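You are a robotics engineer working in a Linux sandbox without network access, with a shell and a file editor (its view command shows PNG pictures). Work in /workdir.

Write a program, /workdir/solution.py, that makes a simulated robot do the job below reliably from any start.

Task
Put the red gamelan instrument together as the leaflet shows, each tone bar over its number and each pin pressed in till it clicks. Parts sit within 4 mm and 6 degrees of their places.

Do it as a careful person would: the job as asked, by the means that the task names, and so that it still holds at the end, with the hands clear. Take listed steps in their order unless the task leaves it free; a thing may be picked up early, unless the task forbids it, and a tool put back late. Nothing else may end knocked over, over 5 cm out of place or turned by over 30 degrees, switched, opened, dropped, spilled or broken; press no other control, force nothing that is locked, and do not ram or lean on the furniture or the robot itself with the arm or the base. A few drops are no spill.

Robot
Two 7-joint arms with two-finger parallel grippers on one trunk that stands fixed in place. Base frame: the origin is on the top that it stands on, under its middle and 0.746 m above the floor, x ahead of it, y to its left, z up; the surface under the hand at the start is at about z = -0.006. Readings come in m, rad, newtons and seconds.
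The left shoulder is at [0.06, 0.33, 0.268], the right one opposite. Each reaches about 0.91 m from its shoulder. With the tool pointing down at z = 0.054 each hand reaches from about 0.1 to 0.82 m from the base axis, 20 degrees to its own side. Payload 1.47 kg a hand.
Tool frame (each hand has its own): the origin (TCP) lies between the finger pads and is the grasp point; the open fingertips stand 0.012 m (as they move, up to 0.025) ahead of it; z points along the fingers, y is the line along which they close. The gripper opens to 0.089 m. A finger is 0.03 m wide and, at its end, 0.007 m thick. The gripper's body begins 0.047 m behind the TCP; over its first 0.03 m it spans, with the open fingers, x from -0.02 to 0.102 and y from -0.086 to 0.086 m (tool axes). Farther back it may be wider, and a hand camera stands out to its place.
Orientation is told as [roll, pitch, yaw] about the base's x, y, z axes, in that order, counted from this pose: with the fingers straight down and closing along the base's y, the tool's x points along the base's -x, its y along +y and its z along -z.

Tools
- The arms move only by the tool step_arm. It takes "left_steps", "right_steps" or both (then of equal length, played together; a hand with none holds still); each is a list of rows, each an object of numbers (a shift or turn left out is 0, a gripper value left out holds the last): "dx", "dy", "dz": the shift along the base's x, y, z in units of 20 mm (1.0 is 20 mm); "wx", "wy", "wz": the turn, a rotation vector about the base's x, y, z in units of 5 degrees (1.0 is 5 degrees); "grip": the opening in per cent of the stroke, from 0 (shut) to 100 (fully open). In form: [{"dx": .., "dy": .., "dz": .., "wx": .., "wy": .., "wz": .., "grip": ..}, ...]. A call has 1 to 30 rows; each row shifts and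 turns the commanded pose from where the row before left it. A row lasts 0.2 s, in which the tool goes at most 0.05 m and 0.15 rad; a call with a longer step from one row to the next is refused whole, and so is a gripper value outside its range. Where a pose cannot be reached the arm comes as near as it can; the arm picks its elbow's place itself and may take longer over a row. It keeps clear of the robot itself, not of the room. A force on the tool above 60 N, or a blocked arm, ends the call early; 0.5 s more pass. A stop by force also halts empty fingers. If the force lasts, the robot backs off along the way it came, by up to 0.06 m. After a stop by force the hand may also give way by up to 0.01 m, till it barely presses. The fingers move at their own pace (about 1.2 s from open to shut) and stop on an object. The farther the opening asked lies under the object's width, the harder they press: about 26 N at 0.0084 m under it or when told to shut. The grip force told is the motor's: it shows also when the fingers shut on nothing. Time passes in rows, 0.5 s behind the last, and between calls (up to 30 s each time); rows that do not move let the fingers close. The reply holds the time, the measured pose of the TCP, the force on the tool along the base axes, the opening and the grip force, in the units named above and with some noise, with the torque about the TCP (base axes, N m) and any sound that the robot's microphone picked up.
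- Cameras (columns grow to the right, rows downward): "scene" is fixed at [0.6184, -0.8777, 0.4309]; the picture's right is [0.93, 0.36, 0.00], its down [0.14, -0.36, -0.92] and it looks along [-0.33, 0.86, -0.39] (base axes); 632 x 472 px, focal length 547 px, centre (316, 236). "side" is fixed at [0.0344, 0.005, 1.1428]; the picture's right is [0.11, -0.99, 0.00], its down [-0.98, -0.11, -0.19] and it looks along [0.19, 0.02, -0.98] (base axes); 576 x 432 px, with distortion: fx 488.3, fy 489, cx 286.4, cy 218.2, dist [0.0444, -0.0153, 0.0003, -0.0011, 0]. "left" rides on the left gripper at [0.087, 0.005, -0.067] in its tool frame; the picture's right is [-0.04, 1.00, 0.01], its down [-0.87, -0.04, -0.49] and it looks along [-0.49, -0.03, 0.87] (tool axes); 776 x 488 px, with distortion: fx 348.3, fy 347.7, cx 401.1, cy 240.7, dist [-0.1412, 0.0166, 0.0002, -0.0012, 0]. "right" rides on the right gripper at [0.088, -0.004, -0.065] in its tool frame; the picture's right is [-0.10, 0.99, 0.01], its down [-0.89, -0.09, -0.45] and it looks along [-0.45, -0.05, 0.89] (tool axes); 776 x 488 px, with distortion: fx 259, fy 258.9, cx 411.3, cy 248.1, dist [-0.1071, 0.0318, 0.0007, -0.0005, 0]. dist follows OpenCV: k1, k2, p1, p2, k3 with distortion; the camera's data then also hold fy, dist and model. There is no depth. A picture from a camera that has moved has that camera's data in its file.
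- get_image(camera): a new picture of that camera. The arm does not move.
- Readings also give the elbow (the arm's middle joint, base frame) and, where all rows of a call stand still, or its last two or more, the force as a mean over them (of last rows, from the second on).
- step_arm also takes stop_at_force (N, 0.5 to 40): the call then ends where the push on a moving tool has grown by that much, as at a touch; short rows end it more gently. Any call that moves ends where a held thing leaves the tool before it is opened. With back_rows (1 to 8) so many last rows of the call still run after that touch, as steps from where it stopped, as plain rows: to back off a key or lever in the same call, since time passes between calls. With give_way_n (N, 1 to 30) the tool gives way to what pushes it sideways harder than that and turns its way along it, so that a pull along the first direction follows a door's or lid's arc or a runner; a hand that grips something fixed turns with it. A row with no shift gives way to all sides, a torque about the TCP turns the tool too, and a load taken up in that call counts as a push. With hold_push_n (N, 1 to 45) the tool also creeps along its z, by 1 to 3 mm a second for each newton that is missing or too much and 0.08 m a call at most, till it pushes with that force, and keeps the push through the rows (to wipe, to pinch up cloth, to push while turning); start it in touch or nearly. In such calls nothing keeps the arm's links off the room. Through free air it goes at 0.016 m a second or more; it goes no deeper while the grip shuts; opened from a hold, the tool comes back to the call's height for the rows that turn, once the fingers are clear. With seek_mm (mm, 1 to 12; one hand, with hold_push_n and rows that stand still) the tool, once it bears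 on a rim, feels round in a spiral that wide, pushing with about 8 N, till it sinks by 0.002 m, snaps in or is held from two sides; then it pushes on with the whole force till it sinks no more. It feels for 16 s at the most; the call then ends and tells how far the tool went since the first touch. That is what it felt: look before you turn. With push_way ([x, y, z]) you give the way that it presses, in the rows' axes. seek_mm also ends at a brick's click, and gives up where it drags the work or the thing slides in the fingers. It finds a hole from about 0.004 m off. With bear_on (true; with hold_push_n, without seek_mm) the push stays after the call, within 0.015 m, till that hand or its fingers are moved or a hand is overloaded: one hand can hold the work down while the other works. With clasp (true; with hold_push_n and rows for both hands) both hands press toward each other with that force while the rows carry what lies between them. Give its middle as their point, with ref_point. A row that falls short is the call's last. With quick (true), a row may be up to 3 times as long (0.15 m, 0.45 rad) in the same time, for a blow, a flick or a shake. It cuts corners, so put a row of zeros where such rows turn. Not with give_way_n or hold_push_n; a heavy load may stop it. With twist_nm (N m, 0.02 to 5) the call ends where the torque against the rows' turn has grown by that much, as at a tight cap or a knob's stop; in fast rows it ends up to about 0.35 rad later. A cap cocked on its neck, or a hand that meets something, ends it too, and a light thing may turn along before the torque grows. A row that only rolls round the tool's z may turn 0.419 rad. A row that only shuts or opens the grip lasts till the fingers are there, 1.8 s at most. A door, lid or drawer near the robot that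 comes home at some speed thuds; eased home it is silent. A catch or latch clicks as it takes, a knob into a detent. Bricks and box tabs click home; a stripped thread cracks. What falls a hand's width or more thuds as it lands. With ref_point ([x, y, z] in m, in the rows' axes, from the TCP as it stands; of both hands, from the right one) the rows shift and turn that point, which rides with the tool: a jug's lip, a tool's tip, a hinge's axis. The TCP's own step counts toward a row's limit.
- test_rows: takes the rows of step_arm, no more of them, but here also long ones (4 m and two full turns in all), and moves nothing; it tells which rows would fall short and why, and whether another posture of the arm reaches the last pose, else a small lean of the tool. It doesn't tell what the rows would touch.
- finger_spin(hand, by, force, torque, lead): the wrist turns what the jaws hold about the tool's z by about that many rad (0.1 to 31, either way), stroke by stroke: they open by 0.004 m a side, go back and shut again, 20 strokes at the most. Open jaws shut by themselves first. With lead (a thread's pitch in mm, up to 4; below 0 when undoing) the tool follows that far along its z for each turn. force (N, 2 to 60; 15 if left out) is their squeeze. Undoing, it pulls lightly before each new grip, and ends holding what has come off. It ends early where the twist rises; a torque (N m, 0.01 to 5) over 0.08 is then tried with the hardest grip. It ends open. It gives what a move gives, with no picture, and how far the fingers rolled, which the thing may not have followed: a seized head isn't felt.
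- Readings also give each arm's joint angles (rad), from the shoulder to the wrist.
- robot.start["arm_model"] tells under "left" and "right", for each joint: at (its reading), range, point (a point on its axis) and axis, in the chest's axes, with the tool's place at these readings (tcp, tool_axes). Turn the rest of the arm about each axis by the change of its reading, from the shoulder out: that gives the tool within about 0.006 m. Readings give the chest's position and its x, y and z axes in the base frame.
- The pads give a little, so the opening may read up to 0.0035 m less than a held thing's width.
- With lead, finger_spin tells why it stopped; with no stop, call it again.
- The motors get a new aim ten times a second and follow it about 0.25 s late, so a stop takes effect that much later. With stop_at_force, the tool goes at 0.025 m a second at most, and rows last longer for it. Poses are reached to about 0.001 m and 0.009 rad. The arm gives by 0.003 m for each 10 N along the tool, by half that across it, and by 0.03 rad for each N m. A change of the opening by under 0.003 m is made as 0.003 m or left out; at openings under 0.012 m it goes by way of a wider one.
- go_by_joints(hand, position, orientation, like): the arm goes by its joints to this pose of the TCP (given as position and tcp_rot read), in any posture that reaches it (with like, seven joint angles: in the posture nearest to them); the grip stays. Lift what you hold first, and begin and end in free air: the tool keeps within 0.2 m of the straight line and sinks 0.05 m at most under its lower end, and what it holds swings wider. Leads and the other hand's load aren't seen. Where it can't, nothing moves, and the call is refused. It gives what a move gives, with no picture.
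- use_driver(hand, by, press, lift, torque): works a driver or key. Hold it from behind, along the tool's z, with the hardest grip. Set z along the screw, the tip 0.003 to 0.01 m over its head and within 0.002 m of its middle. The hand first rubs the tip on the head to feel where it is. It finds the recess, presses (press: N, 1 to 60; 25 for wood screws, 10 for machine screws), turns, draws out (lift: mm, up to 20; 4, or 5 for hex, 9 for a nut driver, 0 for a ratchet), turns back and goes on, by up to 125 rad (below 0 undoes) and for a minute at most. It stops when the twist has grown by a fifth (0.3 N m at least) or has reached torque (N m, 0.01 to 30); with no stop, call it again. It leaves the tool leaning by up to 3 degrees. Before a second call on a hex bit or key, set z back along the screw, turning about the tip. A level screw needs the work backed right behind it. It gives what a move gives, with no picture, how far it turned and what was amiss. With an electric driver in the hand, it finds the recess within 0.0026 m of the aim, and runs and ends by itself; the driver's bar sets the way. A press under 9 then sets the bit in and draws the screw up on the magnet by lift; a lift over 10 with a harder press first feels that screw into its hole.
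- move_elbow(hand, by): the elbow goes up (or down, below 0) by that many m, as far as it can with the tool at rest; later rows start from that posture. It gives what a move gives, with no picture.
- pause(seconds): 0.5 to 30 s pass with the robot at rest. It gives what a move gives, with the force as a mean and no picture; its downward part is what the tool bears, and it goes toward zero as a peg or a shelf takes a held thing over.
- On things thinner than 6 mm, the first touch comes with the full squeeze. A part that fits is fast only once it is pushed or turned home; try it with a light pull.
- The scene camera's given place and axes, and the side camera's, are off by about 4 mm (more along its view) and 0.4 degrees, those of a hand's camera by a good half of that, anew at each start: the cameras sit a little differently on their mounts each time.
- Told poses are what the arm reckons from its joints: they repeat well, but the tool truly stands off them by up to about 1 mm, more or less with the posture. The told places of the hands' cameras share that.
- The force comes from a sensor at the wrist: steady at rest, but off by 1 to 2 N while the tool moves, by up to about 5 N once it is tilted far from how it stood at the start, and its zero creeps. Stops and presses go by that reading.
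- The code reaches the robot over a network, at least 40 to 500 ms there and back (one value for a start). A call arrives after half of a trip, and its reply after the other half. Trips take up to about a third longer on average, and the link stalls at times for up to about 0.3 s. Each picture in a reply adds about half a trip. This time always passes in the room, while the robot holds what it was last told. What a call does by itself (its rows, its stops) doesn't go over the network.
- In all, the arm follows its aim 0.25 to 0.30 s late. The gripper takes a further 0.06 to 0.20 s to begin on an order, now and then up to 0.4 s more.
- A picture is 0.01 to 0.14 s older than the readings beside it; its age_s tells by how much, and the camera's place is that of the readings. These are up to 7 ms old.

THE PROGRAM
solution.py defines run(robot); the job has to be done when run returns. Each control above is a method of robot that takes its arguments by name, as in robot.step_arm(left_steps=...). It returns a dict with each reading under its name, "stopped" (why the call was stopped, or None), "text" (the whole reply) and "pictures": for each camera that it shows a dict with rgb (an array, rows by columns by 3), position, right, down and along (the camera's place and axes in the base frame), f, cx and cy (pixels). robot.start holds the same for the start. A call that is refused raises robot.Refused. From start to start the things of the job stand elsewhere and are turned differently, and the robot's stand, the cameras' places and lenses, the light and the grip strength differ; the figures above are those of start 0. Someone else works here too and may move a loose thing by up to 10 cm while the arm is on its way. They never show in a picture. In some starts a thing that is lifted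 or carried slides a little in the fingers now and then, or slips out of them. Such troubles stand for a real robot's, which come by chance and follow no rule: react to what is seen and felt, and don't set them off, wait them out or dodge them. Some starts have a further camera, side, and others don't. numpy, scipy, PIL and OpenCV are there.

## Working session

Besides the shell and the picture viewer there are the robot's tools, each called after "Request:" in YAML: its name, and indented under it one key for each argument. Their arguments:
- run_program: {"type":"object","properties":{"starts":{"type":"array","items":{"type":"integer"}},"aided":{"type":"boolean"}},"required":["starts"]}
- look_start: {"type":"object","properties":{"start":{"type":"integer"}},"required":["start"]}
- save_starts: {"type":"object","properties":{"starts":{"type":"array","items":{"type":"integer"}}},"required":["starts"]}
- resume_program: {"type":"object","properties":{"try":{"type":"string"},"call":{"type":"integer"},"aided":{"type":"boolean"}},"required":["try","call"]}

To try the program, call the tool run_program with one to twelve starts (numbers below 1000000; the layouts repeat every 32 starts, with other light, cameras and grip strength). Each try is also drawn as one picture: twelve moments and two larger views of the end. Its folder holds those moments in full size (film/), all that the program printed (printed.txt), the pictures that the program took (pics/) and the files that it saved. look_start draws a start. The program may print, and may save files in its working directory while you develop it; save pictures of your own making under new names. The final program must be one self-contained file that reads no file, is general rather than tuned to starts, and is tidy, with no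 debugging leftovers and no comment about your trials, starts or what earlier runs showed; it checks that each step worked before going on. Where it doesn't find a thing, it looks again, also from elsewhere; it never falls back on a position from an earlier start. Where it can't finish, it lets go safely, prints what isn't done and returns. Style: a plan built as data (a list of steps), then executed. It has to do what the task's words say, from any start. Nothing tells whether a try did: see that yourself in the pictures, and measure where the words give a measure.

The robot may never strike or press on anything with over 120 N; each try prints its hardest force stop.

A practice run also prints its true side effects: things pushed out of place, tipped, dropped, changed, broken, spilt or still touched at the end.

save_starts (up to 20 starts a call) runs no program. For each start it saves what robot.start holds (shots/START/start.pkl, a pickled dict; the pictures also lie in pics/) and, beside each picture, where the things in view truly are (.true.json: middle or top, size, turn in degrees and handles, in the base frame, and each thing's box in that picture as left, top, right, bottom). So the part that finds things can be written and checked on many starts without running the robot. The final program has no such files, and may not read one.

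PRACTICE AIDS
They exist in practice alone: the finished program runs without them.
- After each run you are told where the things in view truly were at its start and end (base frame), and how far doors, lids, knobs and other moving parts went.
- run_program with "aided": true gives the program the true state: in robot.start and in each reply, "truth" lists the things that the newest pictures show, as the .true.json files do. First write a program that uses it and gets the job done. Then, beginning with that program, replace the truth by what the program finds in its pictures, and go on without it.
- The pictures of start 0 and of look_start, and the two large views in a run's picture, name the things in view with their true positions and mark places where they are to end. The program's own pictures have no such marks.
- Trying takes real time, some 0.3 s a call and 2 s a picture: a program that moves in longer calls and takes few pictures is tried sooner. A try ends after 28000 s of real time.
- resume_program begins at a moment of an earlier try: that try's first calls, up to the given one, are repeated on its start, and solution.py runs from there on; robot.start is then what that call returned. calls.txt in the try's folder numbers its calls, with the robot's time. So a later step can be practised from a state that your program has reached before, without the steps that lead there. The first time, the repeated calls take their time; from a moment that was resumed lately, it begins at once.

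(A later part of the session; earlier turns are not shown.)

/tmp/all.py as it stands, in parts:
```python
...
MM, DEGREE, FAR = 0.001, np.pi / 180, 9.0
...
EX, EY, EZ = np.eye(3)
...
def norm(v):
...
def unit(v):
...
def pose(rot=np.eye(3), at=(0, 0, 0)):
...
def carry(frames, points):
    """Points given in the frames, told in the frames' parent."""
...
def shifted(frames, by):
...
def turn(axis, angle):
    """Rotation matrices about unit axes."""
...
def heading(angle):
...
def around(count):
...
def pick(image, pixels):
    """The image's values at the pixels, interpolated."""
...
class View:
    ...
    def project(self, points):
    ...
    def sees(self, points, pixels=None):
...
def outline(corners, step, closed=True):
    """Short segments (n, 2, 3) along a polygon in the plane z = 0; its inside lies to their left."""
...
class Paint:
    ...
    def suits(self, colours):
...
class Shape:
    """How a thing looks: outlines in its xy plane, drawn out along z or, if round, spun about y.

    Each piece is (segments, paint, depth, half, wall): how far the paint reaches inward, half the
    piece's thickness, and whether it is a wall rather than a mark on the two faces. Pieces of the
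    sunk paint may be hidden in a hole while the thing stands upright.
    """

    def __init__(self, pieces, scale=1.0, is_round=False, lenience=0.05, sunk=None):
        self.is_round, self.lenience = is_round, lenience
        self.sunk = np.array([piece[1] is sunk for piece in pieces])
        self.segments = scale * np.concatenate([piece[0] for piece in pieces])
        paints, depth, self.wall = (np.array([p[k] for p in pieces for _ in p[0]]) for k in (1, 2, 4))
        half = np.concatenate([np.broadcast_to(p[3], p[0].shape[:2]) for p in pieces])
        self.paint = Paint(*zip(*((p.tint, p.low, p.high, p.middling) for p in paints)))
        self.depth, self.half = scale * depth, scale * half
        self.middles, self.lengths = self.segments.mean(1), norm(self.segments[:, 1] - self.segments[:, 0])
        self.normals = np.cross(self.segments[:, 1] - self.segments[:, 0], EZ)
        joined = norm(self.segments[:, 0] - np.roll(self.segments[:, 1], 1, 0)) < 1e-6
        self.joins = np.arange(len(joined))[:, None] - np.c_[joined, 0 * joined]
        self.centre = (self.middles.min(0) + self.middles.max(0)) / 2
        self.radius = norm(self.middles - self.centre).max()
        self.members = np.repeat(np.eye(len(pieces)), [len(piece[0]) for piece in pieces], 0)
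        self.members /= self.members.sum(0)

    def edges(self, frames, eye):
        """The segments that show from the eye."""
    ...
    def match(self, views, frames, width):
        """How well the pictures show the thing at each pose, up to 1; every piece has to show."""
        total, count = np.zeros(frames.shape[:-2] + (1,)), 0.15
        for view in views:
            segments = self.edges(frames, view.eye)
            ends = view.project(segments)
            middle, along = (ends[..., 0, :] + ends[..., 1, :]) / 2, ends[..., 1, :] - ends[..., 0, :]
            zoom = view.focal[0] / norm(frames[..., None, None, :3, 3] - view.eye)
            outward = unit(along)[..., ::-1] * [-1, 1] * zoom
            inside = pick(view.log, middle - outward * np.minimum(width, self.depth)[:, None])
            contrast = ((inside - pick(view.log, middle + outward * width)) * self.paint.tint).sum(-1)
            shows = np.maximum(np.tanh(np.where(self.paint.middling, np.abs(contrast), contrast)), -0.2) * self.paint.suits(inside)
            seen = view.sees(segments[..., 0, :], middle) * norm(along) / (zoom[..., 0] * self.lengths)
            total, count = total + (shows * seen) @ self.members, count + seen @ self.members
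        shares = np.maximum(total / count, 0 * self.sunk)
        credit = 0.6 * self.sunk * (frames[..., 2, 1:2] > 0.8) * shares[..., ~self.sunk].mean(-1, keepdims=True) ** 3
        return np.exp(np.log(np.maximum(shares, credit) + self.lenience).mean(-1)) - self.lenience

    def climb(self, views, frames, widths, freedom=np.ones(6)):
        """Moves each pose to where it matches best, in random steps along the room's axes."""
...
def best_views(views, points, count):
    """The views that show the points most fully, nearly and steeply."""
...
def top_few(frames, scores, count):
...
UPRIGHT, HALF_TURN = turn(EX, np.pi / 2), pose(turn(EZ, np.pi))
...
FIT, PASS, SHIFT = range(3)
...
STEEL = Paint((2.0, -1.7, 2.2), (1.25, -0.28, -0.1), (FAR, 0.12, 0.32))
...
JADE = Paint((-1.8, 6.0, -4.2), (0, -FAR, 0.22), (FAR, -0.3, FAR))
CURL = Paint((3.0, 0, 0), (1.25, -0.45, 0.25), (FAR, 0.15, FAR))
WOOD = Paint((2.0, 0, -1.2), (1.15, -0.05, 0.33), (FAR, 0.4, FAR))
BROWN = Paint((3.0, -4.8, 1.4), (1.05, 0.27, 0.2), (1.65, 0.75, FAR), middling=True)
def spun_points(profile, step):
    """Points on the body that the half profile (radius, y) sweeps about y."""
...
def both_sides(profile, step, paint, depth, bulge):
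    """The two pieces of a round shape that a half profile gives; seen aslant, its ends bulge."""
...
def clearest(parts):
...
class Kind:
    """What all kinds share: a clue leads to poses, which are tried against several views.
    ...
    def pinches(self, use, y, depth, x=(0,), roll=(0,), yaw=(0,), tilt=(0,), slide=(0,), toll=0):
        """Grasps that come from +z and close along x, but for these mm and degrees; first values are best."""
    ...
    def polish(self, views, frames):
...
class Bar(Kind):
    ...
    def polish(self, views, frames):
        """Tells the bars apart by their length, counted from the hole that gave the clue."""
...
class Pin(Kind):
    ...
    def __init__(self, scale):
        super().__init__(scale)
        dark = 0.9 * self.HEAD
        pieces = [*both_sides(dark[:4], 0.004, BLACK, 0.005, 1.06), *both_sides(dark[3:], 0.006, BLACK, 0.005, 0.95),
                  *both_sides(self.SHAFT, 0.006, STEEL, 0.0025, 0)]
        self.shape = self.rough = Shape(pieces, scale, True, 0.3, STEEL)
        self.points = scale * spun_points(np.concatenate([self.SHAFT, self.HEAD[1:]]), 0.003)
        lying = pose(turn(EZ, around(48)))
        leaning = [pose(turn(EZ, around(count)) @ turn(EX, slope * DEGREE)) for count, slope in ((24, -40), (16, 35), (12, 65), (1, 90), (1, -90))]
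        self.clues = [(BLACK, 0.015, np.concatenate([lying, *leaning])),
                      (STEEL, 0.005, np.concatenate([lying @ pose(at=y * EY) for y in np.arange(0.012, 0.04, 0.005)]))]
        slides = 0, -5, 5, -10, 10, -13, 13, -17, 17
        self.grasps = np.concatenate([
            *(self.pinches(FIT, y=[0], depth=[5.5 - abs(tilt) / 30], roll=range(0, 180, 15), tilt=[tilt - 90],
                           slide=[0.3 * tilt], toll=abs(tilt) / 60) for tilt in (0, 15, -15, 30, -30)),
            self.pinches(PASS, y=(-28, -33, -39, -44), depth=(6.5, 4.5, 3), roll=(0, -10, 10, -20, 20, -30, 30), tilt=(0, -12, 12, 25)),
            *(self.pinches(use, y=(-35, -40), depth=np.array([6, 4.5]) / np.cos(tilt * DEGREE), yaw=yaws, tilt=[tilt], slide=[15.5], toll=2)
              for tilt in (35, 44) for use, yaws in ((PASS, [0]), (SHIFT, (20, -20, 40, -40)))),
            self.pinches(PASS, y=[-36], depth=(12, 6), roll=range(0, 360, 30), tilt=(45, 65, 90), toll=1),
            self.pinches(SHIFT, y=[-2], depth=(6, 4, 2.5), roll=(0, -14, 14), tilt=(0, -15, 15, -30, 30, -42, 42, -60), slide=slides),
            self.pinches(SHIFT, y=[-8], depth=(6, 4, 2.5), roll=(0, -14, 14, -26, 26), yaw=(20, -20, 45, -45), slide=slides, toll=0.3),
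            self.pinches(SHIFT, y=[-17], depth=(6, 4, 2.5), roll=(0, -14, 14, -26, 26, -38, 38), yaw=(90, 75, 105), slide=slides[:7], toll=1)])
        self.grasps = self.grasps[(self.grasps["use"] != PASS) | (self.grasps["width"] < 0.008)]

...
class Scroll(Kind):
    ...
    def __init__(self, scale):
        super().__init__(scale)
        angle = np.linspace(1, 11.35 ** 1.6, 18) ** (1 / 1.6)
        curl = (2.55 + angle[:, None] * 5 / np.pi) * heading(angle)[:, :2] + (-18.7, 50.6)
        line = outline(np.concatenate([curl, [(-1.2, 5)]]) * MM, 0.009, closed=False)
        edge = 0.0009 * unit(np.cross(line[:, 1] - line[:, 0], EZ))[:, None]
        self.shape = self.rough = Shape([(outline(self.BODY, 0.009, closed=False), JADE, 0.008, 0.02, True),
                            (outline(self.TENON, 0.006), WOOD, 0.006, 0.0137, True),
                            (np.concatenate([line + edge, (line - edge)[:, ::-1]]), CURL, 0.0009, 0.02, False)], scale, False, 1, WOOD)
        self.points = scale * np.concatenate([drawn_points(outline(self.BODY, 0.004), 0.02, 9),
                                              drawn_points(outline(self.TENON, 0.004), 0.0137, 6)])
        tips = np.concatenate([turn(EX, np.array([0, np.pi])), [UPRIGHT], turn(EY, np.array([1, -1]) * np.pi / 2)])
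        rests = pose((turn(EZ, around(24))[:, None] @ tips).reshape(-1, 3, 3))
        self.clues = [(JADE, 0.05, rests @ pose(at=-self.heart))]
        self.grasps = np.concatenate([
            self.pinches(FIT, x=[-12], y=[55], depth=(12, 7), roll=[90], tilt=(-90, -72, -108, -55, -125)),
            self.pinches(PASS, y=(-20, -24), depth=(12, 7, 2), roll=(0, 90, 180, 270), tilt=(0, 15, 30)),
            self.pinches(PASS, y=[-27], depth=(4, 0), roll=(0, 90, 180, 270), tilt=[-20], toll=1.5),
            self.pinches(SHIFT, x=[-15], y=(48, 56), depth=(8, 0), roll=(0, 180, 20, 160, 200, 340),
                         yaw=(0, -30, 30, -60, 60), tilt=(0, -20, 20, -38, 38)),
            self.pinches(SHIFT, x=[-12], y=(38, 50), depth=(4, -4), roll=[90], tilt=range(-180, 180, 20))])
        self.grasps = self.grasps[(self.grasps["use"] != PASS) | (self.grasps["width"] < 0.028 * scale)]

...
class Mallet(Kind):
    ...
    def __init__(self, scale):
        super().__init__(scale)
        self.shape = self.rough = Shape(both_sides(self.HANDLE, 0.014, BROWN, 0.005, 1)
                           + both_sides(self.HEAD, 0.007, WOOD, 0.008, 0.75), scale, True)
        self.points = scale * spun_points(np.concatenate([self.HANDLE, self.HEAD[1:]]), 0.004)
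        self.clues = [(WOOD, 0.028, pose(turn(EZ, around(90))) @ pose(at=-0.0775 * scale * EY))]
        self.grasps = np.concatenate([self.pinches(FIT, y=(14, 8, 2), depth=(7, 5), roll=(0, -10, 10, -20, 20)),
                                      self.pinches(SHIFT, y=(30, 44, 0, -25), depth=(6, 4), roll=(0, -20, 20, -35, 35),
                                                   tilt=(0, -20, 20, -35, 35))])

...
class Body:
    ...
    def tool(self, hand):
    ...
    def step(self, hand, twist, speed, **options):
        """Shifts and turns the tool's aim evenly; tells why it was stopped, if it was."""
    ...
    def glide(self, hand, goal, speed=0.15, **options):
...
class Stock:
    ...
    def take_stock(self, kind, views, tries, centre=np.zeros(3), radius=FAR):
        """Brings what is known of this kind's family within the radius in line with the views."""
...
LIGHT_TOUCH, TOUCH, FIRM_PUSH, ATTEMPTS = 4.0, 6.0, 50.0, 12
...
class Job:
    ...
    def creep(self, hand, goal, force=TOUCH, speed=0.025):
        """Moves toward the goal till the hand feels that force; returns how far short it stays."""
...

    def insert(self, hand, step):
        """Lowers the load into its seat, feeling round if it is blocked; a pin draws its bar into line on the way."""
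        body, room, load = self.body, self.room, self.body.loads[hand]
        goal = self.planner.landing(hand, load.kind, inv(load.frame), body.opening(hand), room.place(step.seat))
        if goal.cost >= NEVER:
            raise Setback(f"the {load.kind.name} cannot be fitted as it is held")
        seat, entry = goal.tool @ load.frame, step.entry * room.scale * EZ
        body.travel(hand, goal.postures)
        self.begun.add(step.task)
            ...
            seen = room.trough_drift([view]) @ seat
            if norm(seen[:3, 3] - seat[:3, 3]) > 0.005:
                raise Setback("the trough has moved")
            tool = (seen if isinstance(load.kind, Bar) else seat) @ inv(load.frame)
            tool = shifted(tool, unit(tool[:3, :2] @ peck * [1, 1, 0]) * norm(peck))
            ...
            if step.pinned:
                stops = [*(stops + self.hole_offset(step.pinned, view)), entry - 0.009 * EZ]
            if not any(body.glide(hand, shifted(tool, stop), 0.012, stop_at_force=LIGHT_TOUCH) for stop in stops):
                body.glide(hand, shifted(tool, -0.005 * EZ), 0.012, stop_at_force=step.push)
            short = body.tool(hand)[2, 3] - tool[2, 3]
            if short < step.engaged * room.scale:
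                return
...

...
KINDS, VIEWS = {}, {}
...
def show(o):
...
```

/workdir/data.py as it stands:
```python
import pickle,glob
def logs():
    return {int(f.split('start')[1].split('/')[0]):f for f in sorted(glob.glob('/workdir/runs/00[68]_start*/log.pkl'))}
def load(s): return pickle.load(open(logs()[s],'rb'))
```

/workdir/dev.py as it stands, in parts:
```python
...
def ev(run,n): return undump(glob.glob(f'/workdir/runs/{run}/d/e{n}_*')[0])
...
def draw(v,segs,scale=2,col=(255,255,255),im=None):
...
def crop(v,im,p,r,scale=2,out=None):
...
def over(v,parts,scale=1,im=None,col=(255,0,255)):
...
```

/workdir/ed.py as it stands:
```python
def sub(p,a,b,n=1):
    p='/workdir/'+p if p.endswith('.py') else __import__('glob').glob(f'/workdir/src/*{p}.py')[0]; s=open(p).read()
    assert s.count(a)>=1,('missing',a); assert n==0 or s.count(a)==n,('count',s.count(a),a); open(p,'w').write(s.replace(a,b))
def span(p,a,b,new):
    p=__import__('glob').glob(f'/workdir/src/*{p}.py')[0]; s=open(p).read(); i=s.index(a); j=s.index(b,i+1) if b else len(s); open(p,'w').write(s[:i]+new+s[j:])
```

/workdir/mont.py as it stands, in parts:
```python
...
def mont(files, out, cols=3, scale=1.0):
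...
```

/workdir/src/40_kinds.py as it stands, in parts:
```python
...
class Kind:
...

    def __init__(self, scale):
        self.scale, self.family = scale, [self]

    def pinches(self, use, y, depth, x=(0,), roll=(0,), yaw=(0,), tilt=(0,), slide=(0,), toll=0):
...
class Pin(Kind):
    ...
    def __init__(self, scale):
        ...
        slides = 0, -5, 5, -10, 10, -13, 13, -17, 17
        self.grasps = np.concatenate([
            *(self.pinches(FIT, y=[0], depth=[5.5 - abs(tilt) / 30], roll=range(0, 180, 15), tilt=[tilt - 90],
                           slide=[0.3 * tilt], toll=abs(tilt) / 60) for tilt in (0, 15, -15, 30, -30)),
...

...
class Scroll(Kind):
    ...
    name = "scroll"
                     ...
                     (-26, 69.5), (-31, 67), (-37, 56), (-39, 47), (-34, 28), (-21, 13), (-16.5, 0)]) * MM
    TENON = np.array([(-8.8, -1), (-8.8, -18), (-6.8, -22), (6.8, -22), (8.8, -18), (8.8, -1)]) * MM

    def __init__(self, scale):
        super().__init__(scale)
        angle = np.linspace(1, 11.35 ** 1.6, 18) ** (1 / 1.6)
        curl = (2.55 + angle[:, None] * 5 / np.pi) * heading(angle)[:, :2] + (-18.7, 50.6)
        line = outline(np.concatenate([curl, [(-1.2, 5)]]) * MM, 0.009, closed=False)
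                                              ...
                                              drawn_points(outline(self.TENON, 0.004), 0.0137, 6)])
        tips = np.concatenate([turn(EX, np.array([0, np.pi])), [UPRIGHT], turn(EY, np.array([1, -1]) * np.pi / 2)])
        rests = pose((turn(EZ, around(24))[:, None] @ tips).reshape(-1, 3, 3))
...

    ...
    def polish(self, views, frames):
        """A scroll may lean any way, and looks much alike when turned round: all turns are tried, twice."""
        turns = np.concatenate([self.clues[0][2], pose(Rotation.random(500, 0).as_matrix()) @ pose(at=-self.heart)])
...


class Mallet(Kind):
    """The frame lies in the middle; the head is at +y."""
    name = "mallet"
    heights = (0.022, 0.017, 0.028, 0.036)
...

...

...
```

```bash
cd /workdir && ./py exp/pk.py 020_start1:111 020_start3:127 020_start4:132
```

```text
020_start1:111 <scroll [498.996 347.196  49.019] 0.51> true [(array([496., 338.,  46.]), -114.0)] table -6.1 sc 0.958 axis [-0.162 -0.383  0.91 ] lean 25.0 tcp [492.232 331.179  87.108]
020_start3:127 <scroll [440.731 438.475  51.858] 0.45> true [(array([439., 429.,  48.]), -102.0)] table -7.0 sc 1.008 axis [-0.083 -0.421  0.903] lean 7.0 tcp [437.987 424.012  91.388]
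020_start4:132 <scroll [450.787 249.184  60.004] 0.42> true [(array([458., 238.,  53.]), -90.0)] table -1.1 sc 1.019 axis [ 0.193 -0.401  0.895] lean 26.0 tcp [459.044 232.033  98.298]
```

View /workdir/v/a.png

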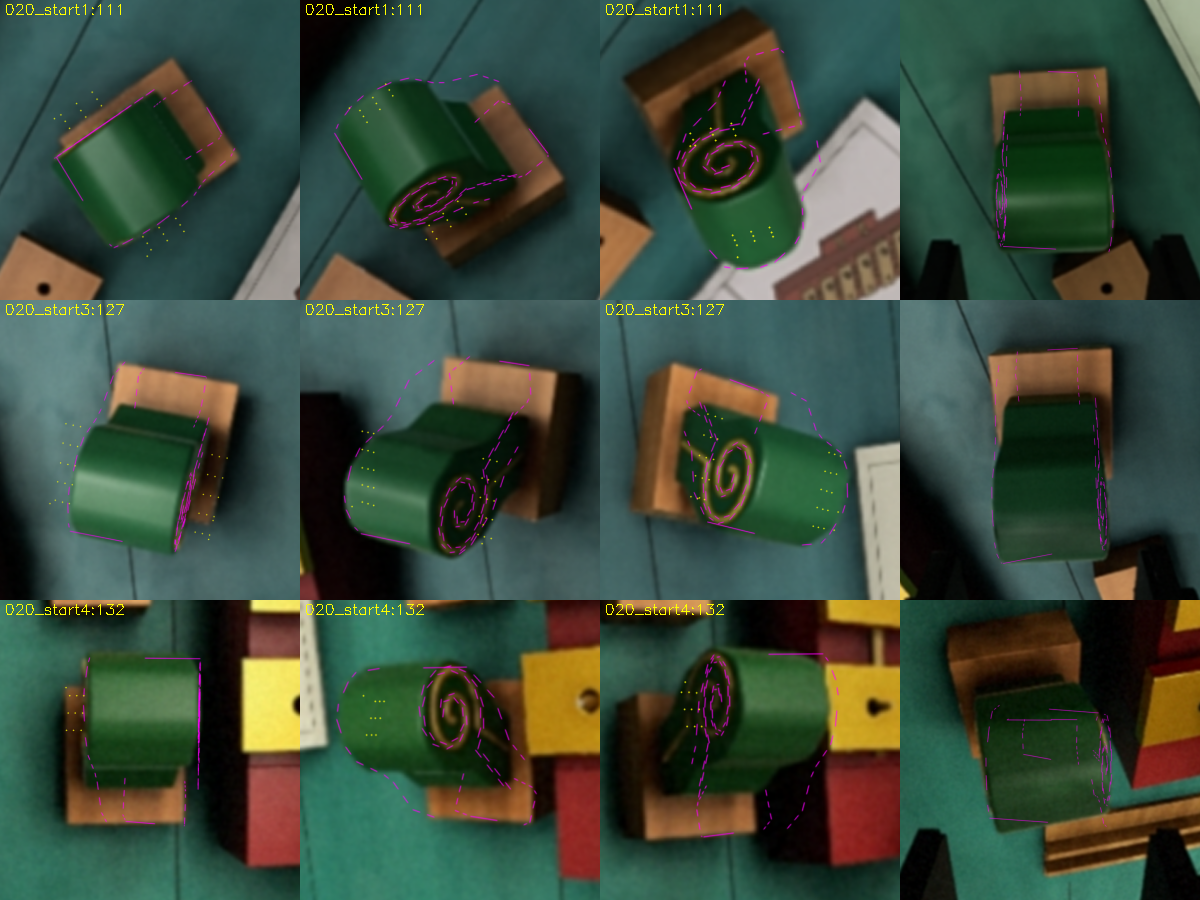

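```bash
cd /workdir && ./lg 020_start4 640 690 130 | grep -v "drift"; ls exp; ls /tmp/prep*; cat exp/pinset.py exp/pincmp.py
```

```text
[640 1408s] r st [0. 0. 123.1] p [714.1 -332. 183.9] F [0.6 0. -1.2] w 18.5
[640 1408s] >> hand_over e118 right
[641 1411s] r go p [573.9 -93.4 504.5] F [-0.1 0.1 -0.8] w 18.5
[642 1413s] r go p [295.8 76.6 181.9] F [0.3 0.4 -0.8] w 18.5
[643 1415s] l st [0 0 0] p [215.8 485.3 560. ] F [0.3 -0.1 -0.1] w 52.8
[644 1417s] l go p [286.9 198.4 247.4] F [0.3 -0.4 -0.5] w 52.8
[645 1419s] l st [0.5 -16.1 -10.9] p [287.5 182.6 237.1] F [0.4 -0.3 -0.4] w 52.8
[646 1421s] l st [0.3 -24.9 -17.7] sf=4.0 p [287.4 157.4 220.4] F [0.2 -0.3 -0.3] w 52.8
[647 1423s] l st [0 0 0] p [287.4 157.7 219.6] F [0.5 1.8 -0.5] w 40.8
[648 1425s] r st [0 0 0] p [296.4 76.7 182.6] F [0.4 0.5 -0.2] w 28.3
[649 1428s] r st [-16.1 -27.3 38.7] sf=20 p [280. 49. 220.5] F [0.4 0.2 -0.2] w 28.3
[649 1428s] >> insert e119 left fit the left scroll
[650 1431s] r go p [439.3 -231.6 467.7] F [0. 0.1 -0.5] w 28.3
[651 1434s] r go p [215.6 -485.2 560.2] F [0.9 0.1 -0.4] w 28.3
[652 1436s] l go p [376.5 153. 276.9] F [0.1 -0.2 -1.1] w 40.8
[653 1437s] l go p [328.5 289.6 242.9] F [0.3 -0.3 -0.7] w 40.8
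[654 1442s] l st [0.3 0.1 -79.1] sf=6.0 p [328.5 289.5 164. ] F [0. 0.1 -0.7] w 40.8
[655 1442s] HELD scroll [-2.2 -0.3 0.6] tilt 1
[656 1444s] l st [0.3 0.2 -13.2] sf=4.0 p [329.1 289.4 150.9] F [0.2 -0.2 -0.8] w 40.8
[657 1447s] l st [-0.3 0.3 -13.1] sf=4.0 p [328.5 289. 141. ] F [0. -1.3 -0.7] w 40.8 TOUCH
[658 1448s] l st [0. 0. 16.8] p [328.3 289.1 158.1] F [0.2 -0.2 -0.8] w 40.8
[659 1450s] l st [0.5 0.6 5.7] sf=6.0 p [328.6 290. 163.8] F [0.5 -0.2 -0.8] w 40.8
[660 1450s] HELD scroll [-1.8 -0.7 0.4] tilt 0
[661 1453s] l st [0.2 -0.3 -13. ] sf=4.0 p [328.6 288.7 151.2] F [0.4 -0.2 -0.5] w 40.8
[662 1455s] l st [0.2 1. -13.4] sf=4.0 p [328.1 290. 141.9] F [0.2 -0.3 -0.6] w 40.8 TOUCH
[663 1456s] l st [0. 0. 15.9] p [328.3 290.7 157.6] F [0.2 -0.2 -0.8] w 40.8
[664 1458s] l st [0.5 -1. 6.2] sf=6.0 p [328.8 289.2 163.2] F [0.3 -0.3 -0.9] w 40.8
[665 1458s] HELD scroll [-1.6 -0.5 0.8] tilt 1
[666 1460s] l st [0. -2.5 -12.4] sf=4.0 p [329.4 286.6 151.3] F [0.3 -0.2 -0.4] w 40.8
[667 1462s] l st [-0.6 0.1 -13.5] sf=4.0 p [328.8 287.5 142.8] F [0.1 -0.2 -0.5] w 40.8 TOUCH
[668 1464s] l st [0. 0. 15.] p [328.2 287.4 158. ] F [0.1 -0.2 -0.9] w 40.8
[669 1465s] l st [0.6 2.3 5.8] sf=6.0 p [329.3 289.5 164. ] F [0.2 -0.2 -0.7] w 40.8
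[670 1465s] HELD scroll [-1.3 -0.7 0.6] tilt 1
[671 1468s] l st [-0.6 3.2 -13.2] sf=4.0 p [328.5 292.4 150.6] F [0.4 -0.2 -0.5] w 40.8
[672 1470s] l st [0.2 0.3 -12.8] sf=4.0 p [328.7 292.3 145.3] F [0.2 -0.3 0.2] w 40.8 TOUCH
[673 1471s] l st [0. 0. 12.5] p [328.5 292.2 158.4] F [0.2 -0.4 -0.7] w 40.8
[674 1472s] l st [0.3 -2.5 5.4] sf=6.0 p [329.1 289.4 163.3] F [0. -0.2 -0.8] w 40.8
[675 1472s] HELD scroll [-2.2 -0.3 0.9] tilt 0
[676 1475s] l st [-3. -1.3 -12.5] sf=4.0 p [326.4 288.6 150.4] F [0.2 -0.2 -0.4] w 40.8
[677 1478s] l st [-0.3 -0.5 -12.6] sf=4.0 p [326.6 287.9 139.5] F [2.4 0.3 -1.5] w 40.8 TOUCH
[678 1479s] l st [0. 0. 18.3] p [325.2 287.4 159.1] F [0.2 -0.2 -0.6] w 40.8
[679 1481s] l st [3.6 2.3 4.7] sf=6.0 p [329.1 289.5 163. ] F [0.2 -0.3 -0.6] w 40.8
[680 1481s] HELD scroll [-2.2 -0.9 0.6] tilt 1
[681 1484s] l st [2.3 1.7 -12.2] sf=4.0 p [331.6 291.8 151.2] F [0.2 -0.1 -0.6] w 40.8
[682 1485s] l st [-0.2 -0.6 -13.4] sf=4.0 p [332.2 291.7 145.1] F [-0.3 -0.3 0.6] w 40.8 TOUCH
[683 1487s] l st [0. 0. 12.7] p [331.8 291.6 157.7] F [0.2 -0.2 -0.6] w 40.8
[684 1488s] l st [-3. -1.9 6.1] sf=6.0 p [328.8 289.2 164. ] F [0.1 -0.3 -0.6] w 40.8
[685 1488s] HELD scroll [-1.6 -1.3 0.6] tilt 1
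[686 1491s] l st [-2.8 1.9 -13.2] sf=4.0 p [325.3 291.2 151.2] F [0.1 -0.3 -0.4] w 40.8
[687 1493s] l st [0.7 -0.1 -13.4] sf=4.0 p [326. 290.9 145.5] F [-0.2 -0.2 0.3] w 40.8 TOUCH
[688 1494s] l st [0. 0. 12.3] p [326.1 290.9 157.2] F [0.1 -0.3 -0.5] w 40.8
[689 1496s] l st [2.7 -1.2 6.6] sf=6.0 p [328.5 290. 164.5] F [0.1 -0.2 -0.6] w 40.8
[690 1496s] HELD scroll [-1.8 -0.6 1.1] tilt 0
c1.py
c2.py
c_self.py
e2.py
e3.py
e4.py
e5.py
lib.py
ml.py
ml2.py
mock.py
pincmp.py
pinhard.py
pinset.py
pk.py
plan_all.py
pp.py
short.py
t1.py
t2.py
t3.py
t4.py
t5.py
t6.py
t7.py
t8.py
t9.py
ts.py
why.py
x.py
/tmp/prep0.pkl
/tmp/prep10.pkl
/tmp/prep12.pkl
/tmp/prep14.pkl
/tmp/prep15.pkl
/tmp/prep17.pkl
/tmp/prep18.pkl
/tmp/prep19.pkl
/tmp/prep2.pkl
/tmp/prep22.pkl
/tmp/prep26.pkl
/tmp/prep28.pkl
/tmp/prep29.pkl
/tmp/prep31.pkl
/tmp/prep7.pkl
/tmp/prep9.pkl
# re-run close pin looks; pinset.py part(0/1) out
from dev import *
runs=[['018_start0','015_start15','018_start14'],['018_start12','018_start24','015_start30','015_start0']][int(sys.argv[1])]
import re; out=[]; t0=time.time()
for r in runs:
    es=[int(m.group(1)) for l in open(f'runs/{r}/log.txt') if (m:=re.search(r'take_stock e(\d+) pin 0.07',l))]
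    es=[e for e in es if e<{'018_start0':265,'018_start12':190}.get(r,999)]
    for e in es:
        if r=='018_start0' and 128<e and e not in(172,225,231,256,262) and e%3: continue
        c=ev(r,e); st=c['job'].stock; f=st.take_stock(*c['args'])
        out.append((r,e,[(p.centre,p.score,p.frame[:3,1]) for p in f]))
        for k in list(VIEWS):
            if int(k.split('/v')[-1][:-4])>45 or r not in k: del VIEWS[k]
pickle.dump(out,open(f'/tmp/pins_{sys.argv[2]}{sys.argv[1]}.pkl','wb')); print(len(out),time.time()-t0)
import pickle,sys,numpy as np
np.set_printoptions(precision=2,suppress=True,linewidth=200)
L=lambda n:sum((pickle.load(open(f'/tmp/pins_{n}{k}.pkl','rb')) for k in(0,1)),[])
base=L('a'); true={}
for r,e,f in base: true.setdefault(r,[]).extend(c for c,s,_ in f if s>0.68)
sp={'018_start0':[(394,93,69),(111,73,17),(98,76,21),(140,-100,18),(128,-106,21)],'018_start12':[(460,-152,23),(262,128,75)],'018_start24':[(451,124,21)]}
for n in sys.argv[1:]:
    T,Gh,S=[],[],{}
    for r,e,f in L(n):
        for c,s,ax in f:
            d=[np.linalg.norm(c*1e3-p) for p in sp.get(r,[])]
            if d and min(d)<9: S.setdefault(sp[r][np.argmin(d)],[]).append(f'{s:.2f}/{min(d):.0f}mm/{ax[2]:.2f}')
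            elif np.linalg.norm(true[r]-c,axis=1).min()<.004: T.append(s)
            else: Gh.append((round(float(s),2),r[-7:],e,(c*1e3).astype(int).tolist(),round(float(ax[2]),1)))
    print(n,'true',len(T),np.sort(T)[:8],np.median(T).round(2),'ghosts',len(Gh),sum(g[0]>.45 for g in Gh),sorted(Gh)[::-1][:5])
    for k,v in S.items(): print('   ',k,*v)
```

```bash
cd /workdir && grep -c "take_stock e[0-9]* scroll" runs/01[3-9]*/log.txt runs/020*/log.txt | grep -v ":0" | tr '\n' ' '; du -sh runs; df -h . | tail -1; cat > exp/scrollset.py <<'E'
# scrollset.py part : per-piece shares at the pose polished from the truth, and what find gives
from dev import *
import re; np.set_printoptions(precision=2)
name=os.environ.get('KIND','scroll')
runs=sorted(r.split('/')[1] for r in glob.glob('runs/01[5-9]*')+glob.glob('runs/02*'))
if len(sys.argv)>2: runs=sys.argv[2:]
for r in runs[int(sys.argv[1])::2]:
    es=[int(m.group(1)) for l in open(f'runs/{r}/log.txt') if (m:=re.search(rf'take_stock e(\d+) {name} (0.07|->)',l))]
    for e in es[:int(os.environ.get('MAX',9))]:
        c=ev(r,e); st=c['job'].stock; t=time.time()
        if len(c['args'])>3 and os.environ.get('FRESH'): st.loose=[p for p in st.loose if p.kind is not c['args'][0]]
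        f=st.take_stock(*c['args']); T=[x for x in c['truth'] or [] if name in x['name']]; s=''
        for p in f:
            m=carry(p.frame,np.array({'scroll':(-12.5,25,0)}.get(name,(0,0,0)))*MM*p.kind.scale); x=min(T,key=lambda x:norm(x['centre']-m),default=None)
            s+=f" | {p.score:.2f} up {p.frame[2,1]:.2f} "+(f"err {norm(x['centre']-m)*1e3:.1f}" if x and norm(x['centre']-m)<0.06 else f'? {(m*1e3).astype(int)}')
        print(r[1:3]+':'+r[9:],e,'close' if len(c['args'])>3 else 'over ',s,f'{time.time()-t:.0f}s',flush=True)
        for k in list(VIEWS):
            if int(k.split('/v')[-1][:-4])>45 or r not in k: del VIEWS[k]
E
cat > /tmp/e.py <<'E'
from ed import *
sub('shape','''    piece's thickness, and whether it is a wall rather than a mark on the two faces. Pieces of the
    sunk paint may be hidden in a hole while the thing stands upright.
''','''    piece's thickness, and whether it is a wall rather than a mark on the two faces. Pieces of the
    sunk paint may be hidden in a hole while the thing stands upright; trust then rates them by the others.
''')
sub('shape','lenience=0.05, sunk=None):\n        self.is_round, self.lenience = is_round, lenience','lenience=0.05, sunk=None, trust=np.zeros_like):\n        self.is_round, self.lenience, self.trust = is_round, lenience, trust')
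sub('shape','credit = 0.6 * self.sunk * (frames[..., 2, 1:2] > 0.8) * shares[..., ~self.sunk].mean(-1, keepdims=True) ** 3','credit = self.sunk * (frames[..., 2, 1:2] > 0.97) * self.trust(shares[..., ~self.sunk].mean(-1, keepdims=True))')
sub('kinds','Shape(pieces, scale, True, 0.3, STEEL)','Shape(pieces, scale, True, 0.3, STEEL, lambda head: 0.6 * head ** 3)')
span('kinds','        self.shape = self.rough = Shape([(outline(self.BODY','        self.points = scale * np.concatenate([drawn','''        pieces = [(outline(self.BODY, 0.009, closed=False), JADE, 0.008, 0.02, True),
                  (outline(self.TENON, 0.006), WOOD, 0.006, 0.0137, True),
                  (np.concatenate([line + edge, (line - edge)[:, ::-1]]), CURL, 0.0009, 0.02, False)]
        self.shape = self.rough = Shape(pieces, scale, False, 1, WOOD, lambda body: 0.9 * body)
''')
span('kinds','        self.shape = self.rough = Shape(both_sides(self.HANDLE','        self.points = scale * spun_points(np.concatenate([self.HANDLE','''        pieces = both_sides(self.HANDLE, 0.014, BROWN, 0.005, 1) + both_sides(self.HEAD, 0.007, WOOD, 0.008, 0.75)
        self.shape = self.rough = Shape(pieces, scale, True)
''')
span('job','            if not any(body.glide(hand, shifted(tool, stop)','            if short < step.engaged','''            for stop in stops:
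                if body.glide(hand, shifted(tool, stop), 0.012, stop_at_force=LIGHT_TOUCH):
                    break
            short = self.lead_in(hand, step, tool[2, 3])
''')
sub('job','''    def insert(self, hand, step):''','''    def lead_in(self, hand, step, bottom):
        """Pushes a load that has entered on, each time from where the hand has given way to; returns how far short it stays."""
        mark, engaged = step.entry * self.room.scale - 0.002, step.engaged * self.room.scale
        while engaged <= (short := self.body.tool(hand)[2, 3] - bottom) < mark:
            self.creep(hand, shifted(self.body.tool(hand), -(short + 0.005) * EZ), step.push, 0.012)
            mark = short - MM
        return short

    def insert(self, hand, step):''')
E
PYTHONPATH=. python3 /tmp/e.py; (./py exp/scrollset.py 0 > /tmp/s0 & sleep 1; ./py exp/scrollset.py 1 > /tmp/s1; wait); cat /tmp/s0 /tmp/s1
```

```text
runs/013_start0/log.txt:1 runs/013_start12/log.txt:1 runs/013_start2/log.txt:1 runs/013_start9/log.txt:1 runs/015_start0/log.txt:1 runs/015_start12/log.txt:1 runs/015_start15/log.txt:4 runs/015_start30/log.txt:11 runs/016_start15/log.txt:6 runs/016_start22/log.txt:6 runs/016_start26/log.txt:3 runs/016_start30/log.txt:3 runs/018_start0/log.txt:1 runs/018_start12/log.txt:1 runs/018_start14/log.txt:3 runs/018_start24/log.txt:1 runs/020_start1/log.txt:4 runs/020_start3/log.txt:11 runs/020_start4/log.txt:11 runs/020_start5/log.txt:1 12G	runs
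/dev/vda        252G   14G   68G  17% /
15:0 3 over   | 0.68 up -0.00 err 1.1 | 0.59 up 1.00 err 1.4 7s
15:15 3 over   | 0.71 up -0.00 err 0.6 | 0.33 up 0.51 err 2.3 6s
15:15 125 close  | 0.81 up -0.00 err 0.9 0s
15:15 134 close  | 0.58 up 0.43 err 1.7 | 0.29 up 0.93 err 50.6 3s
15:15 139 close  | 0.59 up 0.44 err 0.8 2s
16:15 3 over   | 0.72 up -0.00 err 0.2 | 0.31 up 0.50 err 1.5 4s
16:15 6 close  | 0.78 up -0.00 err 0.8 0s
16:15 15 over   | 0.38 up 0.47 err 3.2 4s
16:15 16 over   | 0.46 up 0.47 err 4.1 4s
16:15 17 close  | 0.51 up 0.46 err 0.8 2s
16:15 21 close  | 0.48 up 0.47 err 0.5 3s
16:26 3 over   | 0.69 up -0.00 err 1.4 7s
16:26 6 close  | 0.69 up 0.00 err 1.3 1s
16:26 15 close  | 0.63 up -0.31 err 1.2 2s
18:12 3 over   | 0.76 up 0.00 err 0.7 | 0.73 up 0.00 err 1.8 2s
18:24 3 over   | 0.71 up -0.00 err 2.6 | 0.51 up 0.00 err 2.4 5s
20:1 3 over   | 0.74 up -0.00 err 0.8 | 0.61 up 1.00 err 2.1 5s
20:1 102 close  | 0.76 up -0.00 err 0.3 0s
20:1 109 close  | 0.66 up 1.00 err 1.8 3s
20:1 116 close  | 0.62 up 0.45 err 1.5 2s
20:4 3 over   | 0.75 up -0.00 err 1.2 | 0.40 up 1.00 err 1.9 9s
20:4 115 close  | 0.68 up -0.00 err 0.5 1s
20:4 123 close  0s
20:4 129 over   | 0.40 up 1.00 err 1.4 5s
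20:4 130 close  | 0.52 up 1.00 err 1.8 3s
20:4 137 close  1s
20:4 139 over   | 0.43 up 0.99 err 6.1 6s
20:4 140 close  | 0.46 up 0.99 err 7.3 2s
20:4 145 close  | 0.48 up 0.52 err 7.4 2s
15:12 3 over   | 0.78 up -0.00 err 1.2 | 0.77 up -0.00 err 0.8 2s
15:30 3 over   | 0.67 up 1.00 err 1.9 | 0.58 up 1.00 err 2.0 8s
15:30 133 close  | 0.54 up 1.00 err 2.5 2s
15:30 135 close  | 0.50 up 1.00 err 1.4 2s
15:30 136 over   | 0.54 up 1.00 err 1.0 | 0.50 up 1.00 err 1.6 10s
15:30 137 close  | 0.53 up 1.00 err 2.1 3s
15:30 142 close  | 0.50 up 1.00 err 1.8 2s
15:30 143 close  | 0.57 up 1.00 err 2.4 3s
15:30 144 over   | 0.59 up 1.00 err 1.6 | 0.51 up 1.00 err 2.3 9s
15:30 145 close  | 0.48 up 1.00 err 1.8 2s
16:22 3 over   | 0.64 up 0.00 err 0.9 | 0.56 up 0.00 err 0.3 12s
16:22 6 close  | 0.56 up -0.00 err 0.7 2s
16:22 10 close  | 0.62 up -0.00 err 1.5 2s
16:22 19 close  | 0.72 up -0.00 err 0.4 0s
16:22 23 close  | 0.72 up -0.00 err 0.4 0s
16:22 27 close  | 0.75 up -0.00 err 0.3 0s
16:30 3 over   | 0.65 up 1.00 err 1.8 | 0.56 up 0.98 err 5.1 9s
16:30 6 close  | 0.63 up 1.00 err 1.9 3s
16:30 14 close  | 0.63 up 1.00 err 1.6 2s
18:0 3 over   | 0.68 up -0.00 err 1.2 | 0.60 up 1.00 err 1.4 8s
18:14 3 over   | 0.83 up 0.00 err 2.3 | 0.46 up 1.00 err 0.8 5s
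18:14 111 close  | 0.83 up -0.00 err 1.6 0s
18:14 118 close  | 0.56 up 1.00 err 1.5 2s
20:3 3 over   | 0.74 up 0.00 err 1.1 | 0.43 up 0.99 err 6.3 3s
20:3 110 close  | 0.74 up 0.00 err 0.8 0s
20:3 117 over   | 0.34 up 1.00 err 8.6 4s
20:3 118 close  | 0.58 up 1.00 err 1.3 2s
20:3 119 over   | 0.38 up -0.97 err 10.6 2s
20:3 120 close  | 0.59 up 1.00 err 2.0 1s
20:3 122 over   | 0.40 up 1.00 err 1.1 3s
20:3 124 over   | 0.44 up 1.00 err 1.8 2s
20:3 125 close  | 0.62 up 1.00 err 1.2 2s
20:5 3 over   | 0.70 up 0.00 err 1.8 | 0.64 up 0.00 err 1.1 7s
```

```bash
cd /workdir && cat > exp/tk.py <<'E'
# tk.py run:e(take_stock) ... : re-run, draw what is found round the truth/lead
from dev import *
np.set_printoptions(precision=2); ims=[]
def shares(sh,views,f,width=0.002):
    tot,cnt=0,0.15
    for v in views:
        seg=sh.edges(f,v.eye); ends=v.project(seg); mid=ends.mean(1); al=ends[:,1]-ends[:,0]; zoom=v.focal[0]/norm(f[:3,3]-v.eye); o=unit(al)[:,::-1]*[-1,1]*zoom
        ins=pick(v.log,mid-o*np.minimum(width,sh.depth)[:,None]); con=((ins-pick(v.log,mid+o*width))*sh.paint.tint).sum(-1)
        seen=v.sees(seg[:,0],mid)*norm(al)/(zoom*sh.lengths); tot=tot+(np.array([np.tanh(con),sh.paint.suits(ins)])*seen)@sh.members; cnt=cnt+seen@sh.members
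    return (tot/cnt).ravel()
for a in sys.argv[1:]:
    r,e=a.split(':') if ':' in a else (r,a); c=ev(r,e); st=c['job'].stock; kind,views=c['args'][:2]; f=st.take_stock(*c['args'])
    T=[x for x in c['truth'] or [] if kind.name in x['name']]; cen=c['args'][3] if len(c['args'])>3 else f[-1].centre
    x=min(T,key=lambda x:norm(x['centre']-cen),default=None)
    if x and norm(x['centre']-cen)<0.08: cen=np.array(x['centre']); print(a,'true',cen*1e3,x.get('tilt'),x['yaw'])
    for p in f: print('   ',show(p),p.frame[2,:3],shares(kind.shape,p.views,p.frame))
    for v in (views if len(views)<4 else best_views(views,cen[None],3)): ims.append(crop(v,over(v,f,4,draw(v,np.zeros((1,2,3)),4)),cen,max(0.04,1.25*kind.shape.radius),4,300))
mont(ims,'v/a.png',3)
E
./py exp/tk.py 020_start4:123 137 140 020_start3:119
```

```text
020_start4:123 true [189. -83.  17.] 60 48.0
137 true [ 343. -229.   48.] 42 -88.0
140 true [ 343. -229.   48.] 42 -88.0
    <scroll [ 340.99 -223.17   44.6 ] 0.46> [0.09 0.99 0.11] [ 0.67 -0.18  0.2   0.83  0.11  0.55]
020_start3:119 true [439. 429.  48.] 0 -102.0
    <scroll [438.16 428.78  59.02] 0.38> [ 0.03 -0.97  0.23] [0.66 0.52 0.03 0.65 0.7  0.48]
```

View /workdir/v/a.png

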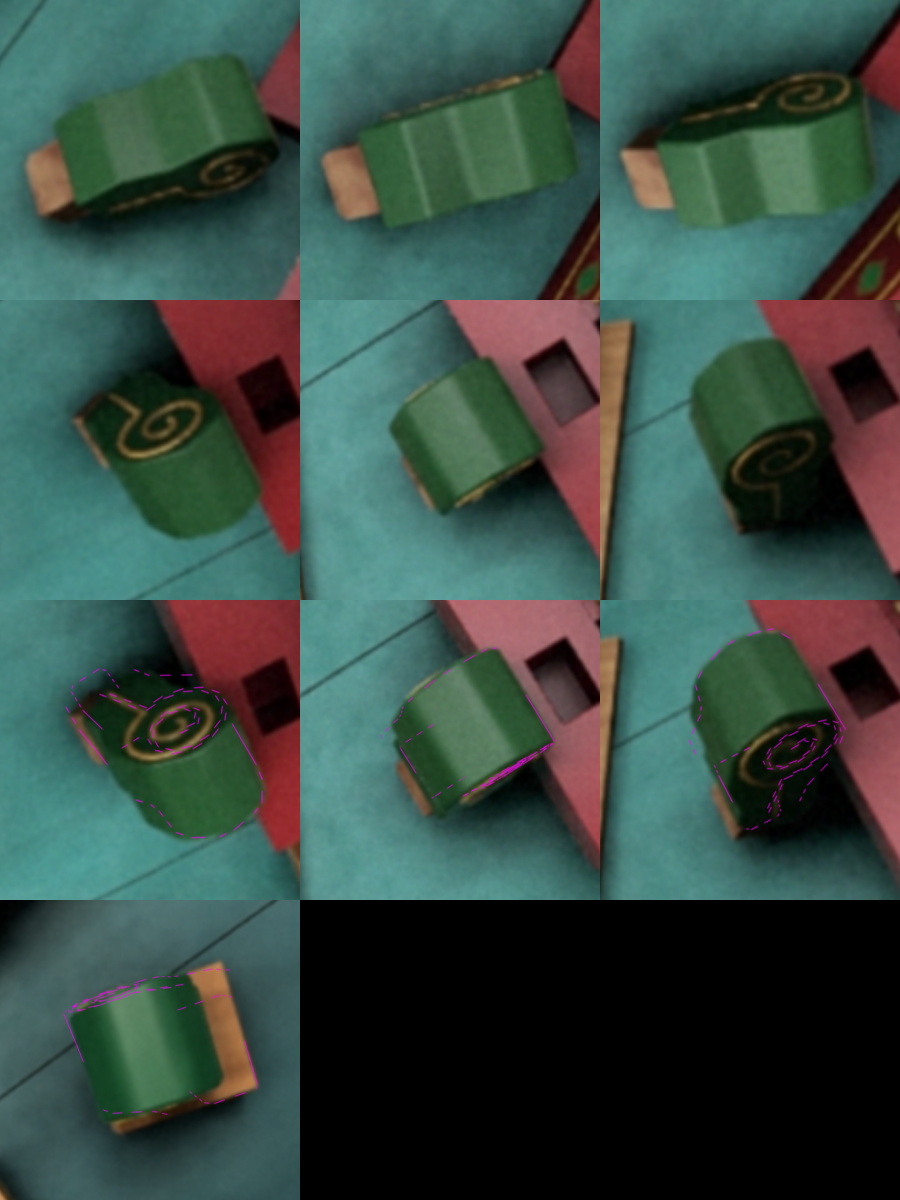

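```bash
cd /workdir && cat > /tmp/e.py <<'E'
from ed import *
span('kinds','        tips = np.concatenate([turn(EX, np.array([0, np.pi]))','        self.grasps = np.concatenate([\n            self.pinches(FIT, x=[-12]','''        flips = turn(EX, np.array([0, np.pi]))
        tips = np.concatenate([flips, UPRIGHT @ turn(EZ, np.array([0, 62, -45, -105]) * DEGREE)])
        rests, whirls = (pose((turn(EZ, around(24))[:, None] @ turns).reshape(-1, 3, 3)) for turns in (tips, flips))
        self.clues = [(JADE, 0.05, rests @ pose(at=-self.heart))]
        self.turns = [pose(at=pivot) @ turns @ pose(at=-pivot)
                      for pivot, turns in ((scale * self.EYE, whirls), (self.heart, pose(Rotation.random(600, 0).as_matrix())))]
''')
sub('kinds','''    def __init__(self, scale):
        super().__init__(scale)
        angle = np.linspace(1, 11.35''','''    EYE = np.array([-18.7, 50.6, 0]) * MM

    def __init__(self, scale):
        super().__init__(scale)
        angle = np.linspace(1, 11.35''')
sub('kinds','(8.8, -1)]) * MM\n\n    EYE','(8.8, -1)]) * MM\n    EYE')
sub('kinds','heading(angle)[:, :2] + (-18.7, 50.6)','heading(angle)[:, :2] + self.EYE[:2] / MM')
span('kinds','        """A scroll may lean any way','\n\nclass Mallet','''        """A scroll may lean any way, and looks much alike when turned about its round head: all such turns are tried."""
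        hits = [super().polish(views, frames)]
        for turns in (*self.turns, self.turns[0]):
            if self.enough < clearest(hits).score < 0.7:
                frames = clearest(hits).frame @ turns
                frames = top_few(frames, self.shape.match(views, frames, self.slack), 16)
                frames = top_few(*self.shape.climb(views, frames, [self.slack] * 4), 3)
                hits += [Kind.polish(self, views, frame[None]) for frame in frames]
        return clearest(hits)
''')
E
PYTHONPATH=. python3 /tmp/e.py; export FRESH=1; (./py exp/scrollset.py 0 > /tmp/s0 & sleep 1; ./py exp/scrollset.py 1 > /tmp/s1; wait); cat /tmp/s0 /tmp/s1 | grep -v "close  | 0.[678][0-9] up -*0.00 err [01]\.[0-9] [0-9]s"
```

```text
15:0 3 over   | 0.68 up -0.00 err 1.1 | 0.59 up 1.00 err 1.3 9s
15:15 3 over   | 0.71 up -0.00 err 0.6 | 0.33 up 0.47 err 1.0 6s
15:15 134 close  | 0.58 up 0.44 err 1.7 3s
15:15 139 close  | 0.61 up 0.44 err 0.6 3s
16:15 3 over   | 0.72 up -0.00 err 0.2 | 0.31 up 0.50 err 1.6 7s
16:15 15 over   | 0.37 up 0.49 err 3.5 3s
16:15 16 over   | 0.48 up 0.43 err 3.3 5s
16:15 17 close  | 0.51 up 0.46 err 0.8 3s
16:15 21 close  | 0.48 up 0.47 err 0.5 3s
16:26 3 over   | 0.70 up -0.00 err 1.4 7s
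16:26 15 close  0s
18:12 3 over   | 0.76 up 0.00 err 0.7 | 0.73 up 0.00 err 1.8 2s
18:24 3 over   | 0.70 up -0.00 err 2.5 | 0.50 up 0.00 err 2.3 5s
20:1 3 over   | 0.74 up -0.00 err 0.8 | 0.61 up 1.00 err 3.2 4s
20:1 109 close  | 0.66 up 1.00 err 1.8 4s
20:1 116 close  | 0.62 up 0.47 err 1.7 3s
20:4 3 over   | 0.72 up 0.00 err 8.3 | 0.45 up 1.00 err 1.4 9s
20:4 123 close  0s
20:4 129 over   | 0.38 up 1.00 err 1.8 7s
20:4 130 close  | 0.52 up 1.00 err 2.0 4s
20:4 137 close  | 0.43 up 1.00 err 17.1 3s
20:4 139 over   | 0.53 up 0.76 err 1.2 8s
20:4 140 close  3s
20:4 145 close  | 0.50 up 1.00 err 17.2 3s
15:12 3 over   | 0.78 up -0.00 err 1.2 | 0.77 up -0.00 err 0.8 2s
15:30 3 over   | 0.58 up 1.00 err 2.0 7s
15:30 133 close  | 0.53 up 1.00 err 3.0 2s
15:30 135 close  | 0.50 up 1.00 err 1.5 4s
15:30 136 over   | 0.55 up 1.00 err 1.0 | 0.53 up 1.00 err 1.0 11s
15:30 137 close  | 0.53 up 1.00 err 2.1 2s
15:30 142 close  | 0.50 up 1.00 err 1.7 3s
15:30 143 close  | 0.55 up 1.00 err 2.8 2s
15:30 144 over   | 0.60 up 1.00 err 1.3 | 0.52 up 1.00 err 2.3 11s
15:30 145 close  | 0.40 up 0.90 err 10.3 2s
16:22 3 over   | 0.64 up 0.00 err 0.9 | 0.55 up 0.00 err 0.3 12s
16:22 6 close  | 0.56 up -0.00 err 0.7 3s
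16:30 3 over   | 0.59 up 1.00 err 1.6 | 0.55 up 1.00 err 1.5 12s
16:30 6 close  | 0.64 up 1.00 err 1.9 3s
16:30 14 close  | 0.61 up 1.00 err 1.7 2s
18:0 3 over   | 0.68 up -0.00 err 1.2 | 0.60 up 1.00 err 1.4 10s
18:14 3 over   | 0.83 up 0.00 err 2.4 | 0.46 up 1.00 err 0.6 7s
18:14 118 close  | 0.57 up 1.00 err 1.6 4s
20:3 3 over   | 0.74 up 0.00 err 1.1 | 0.44 up 1.00 err 11.5 4s
20:3 117 over   | 0.38 up 0.99 err 8.7 5s
20:3 118 close  | 0.58 up 1.00 err 1.9 3s
20:3 119 over   | 0.39 up -0.99 err 30.6 2s
20:3 120 close  | 0.60 up 1.00 err 1.4 3s
20:3 122 over   | 0.38 up 0.98 err 3.1 4s
20:3 124 over   | 0.45 up 0.99 err 3.1 2s
20:3 125 close  | 0.62 up 1.00 err 1.3 2s
20:5 3 over   | 0.70 up 0.00 err 1.8 | 0.63 up 0.00 err 1.1 9s
```

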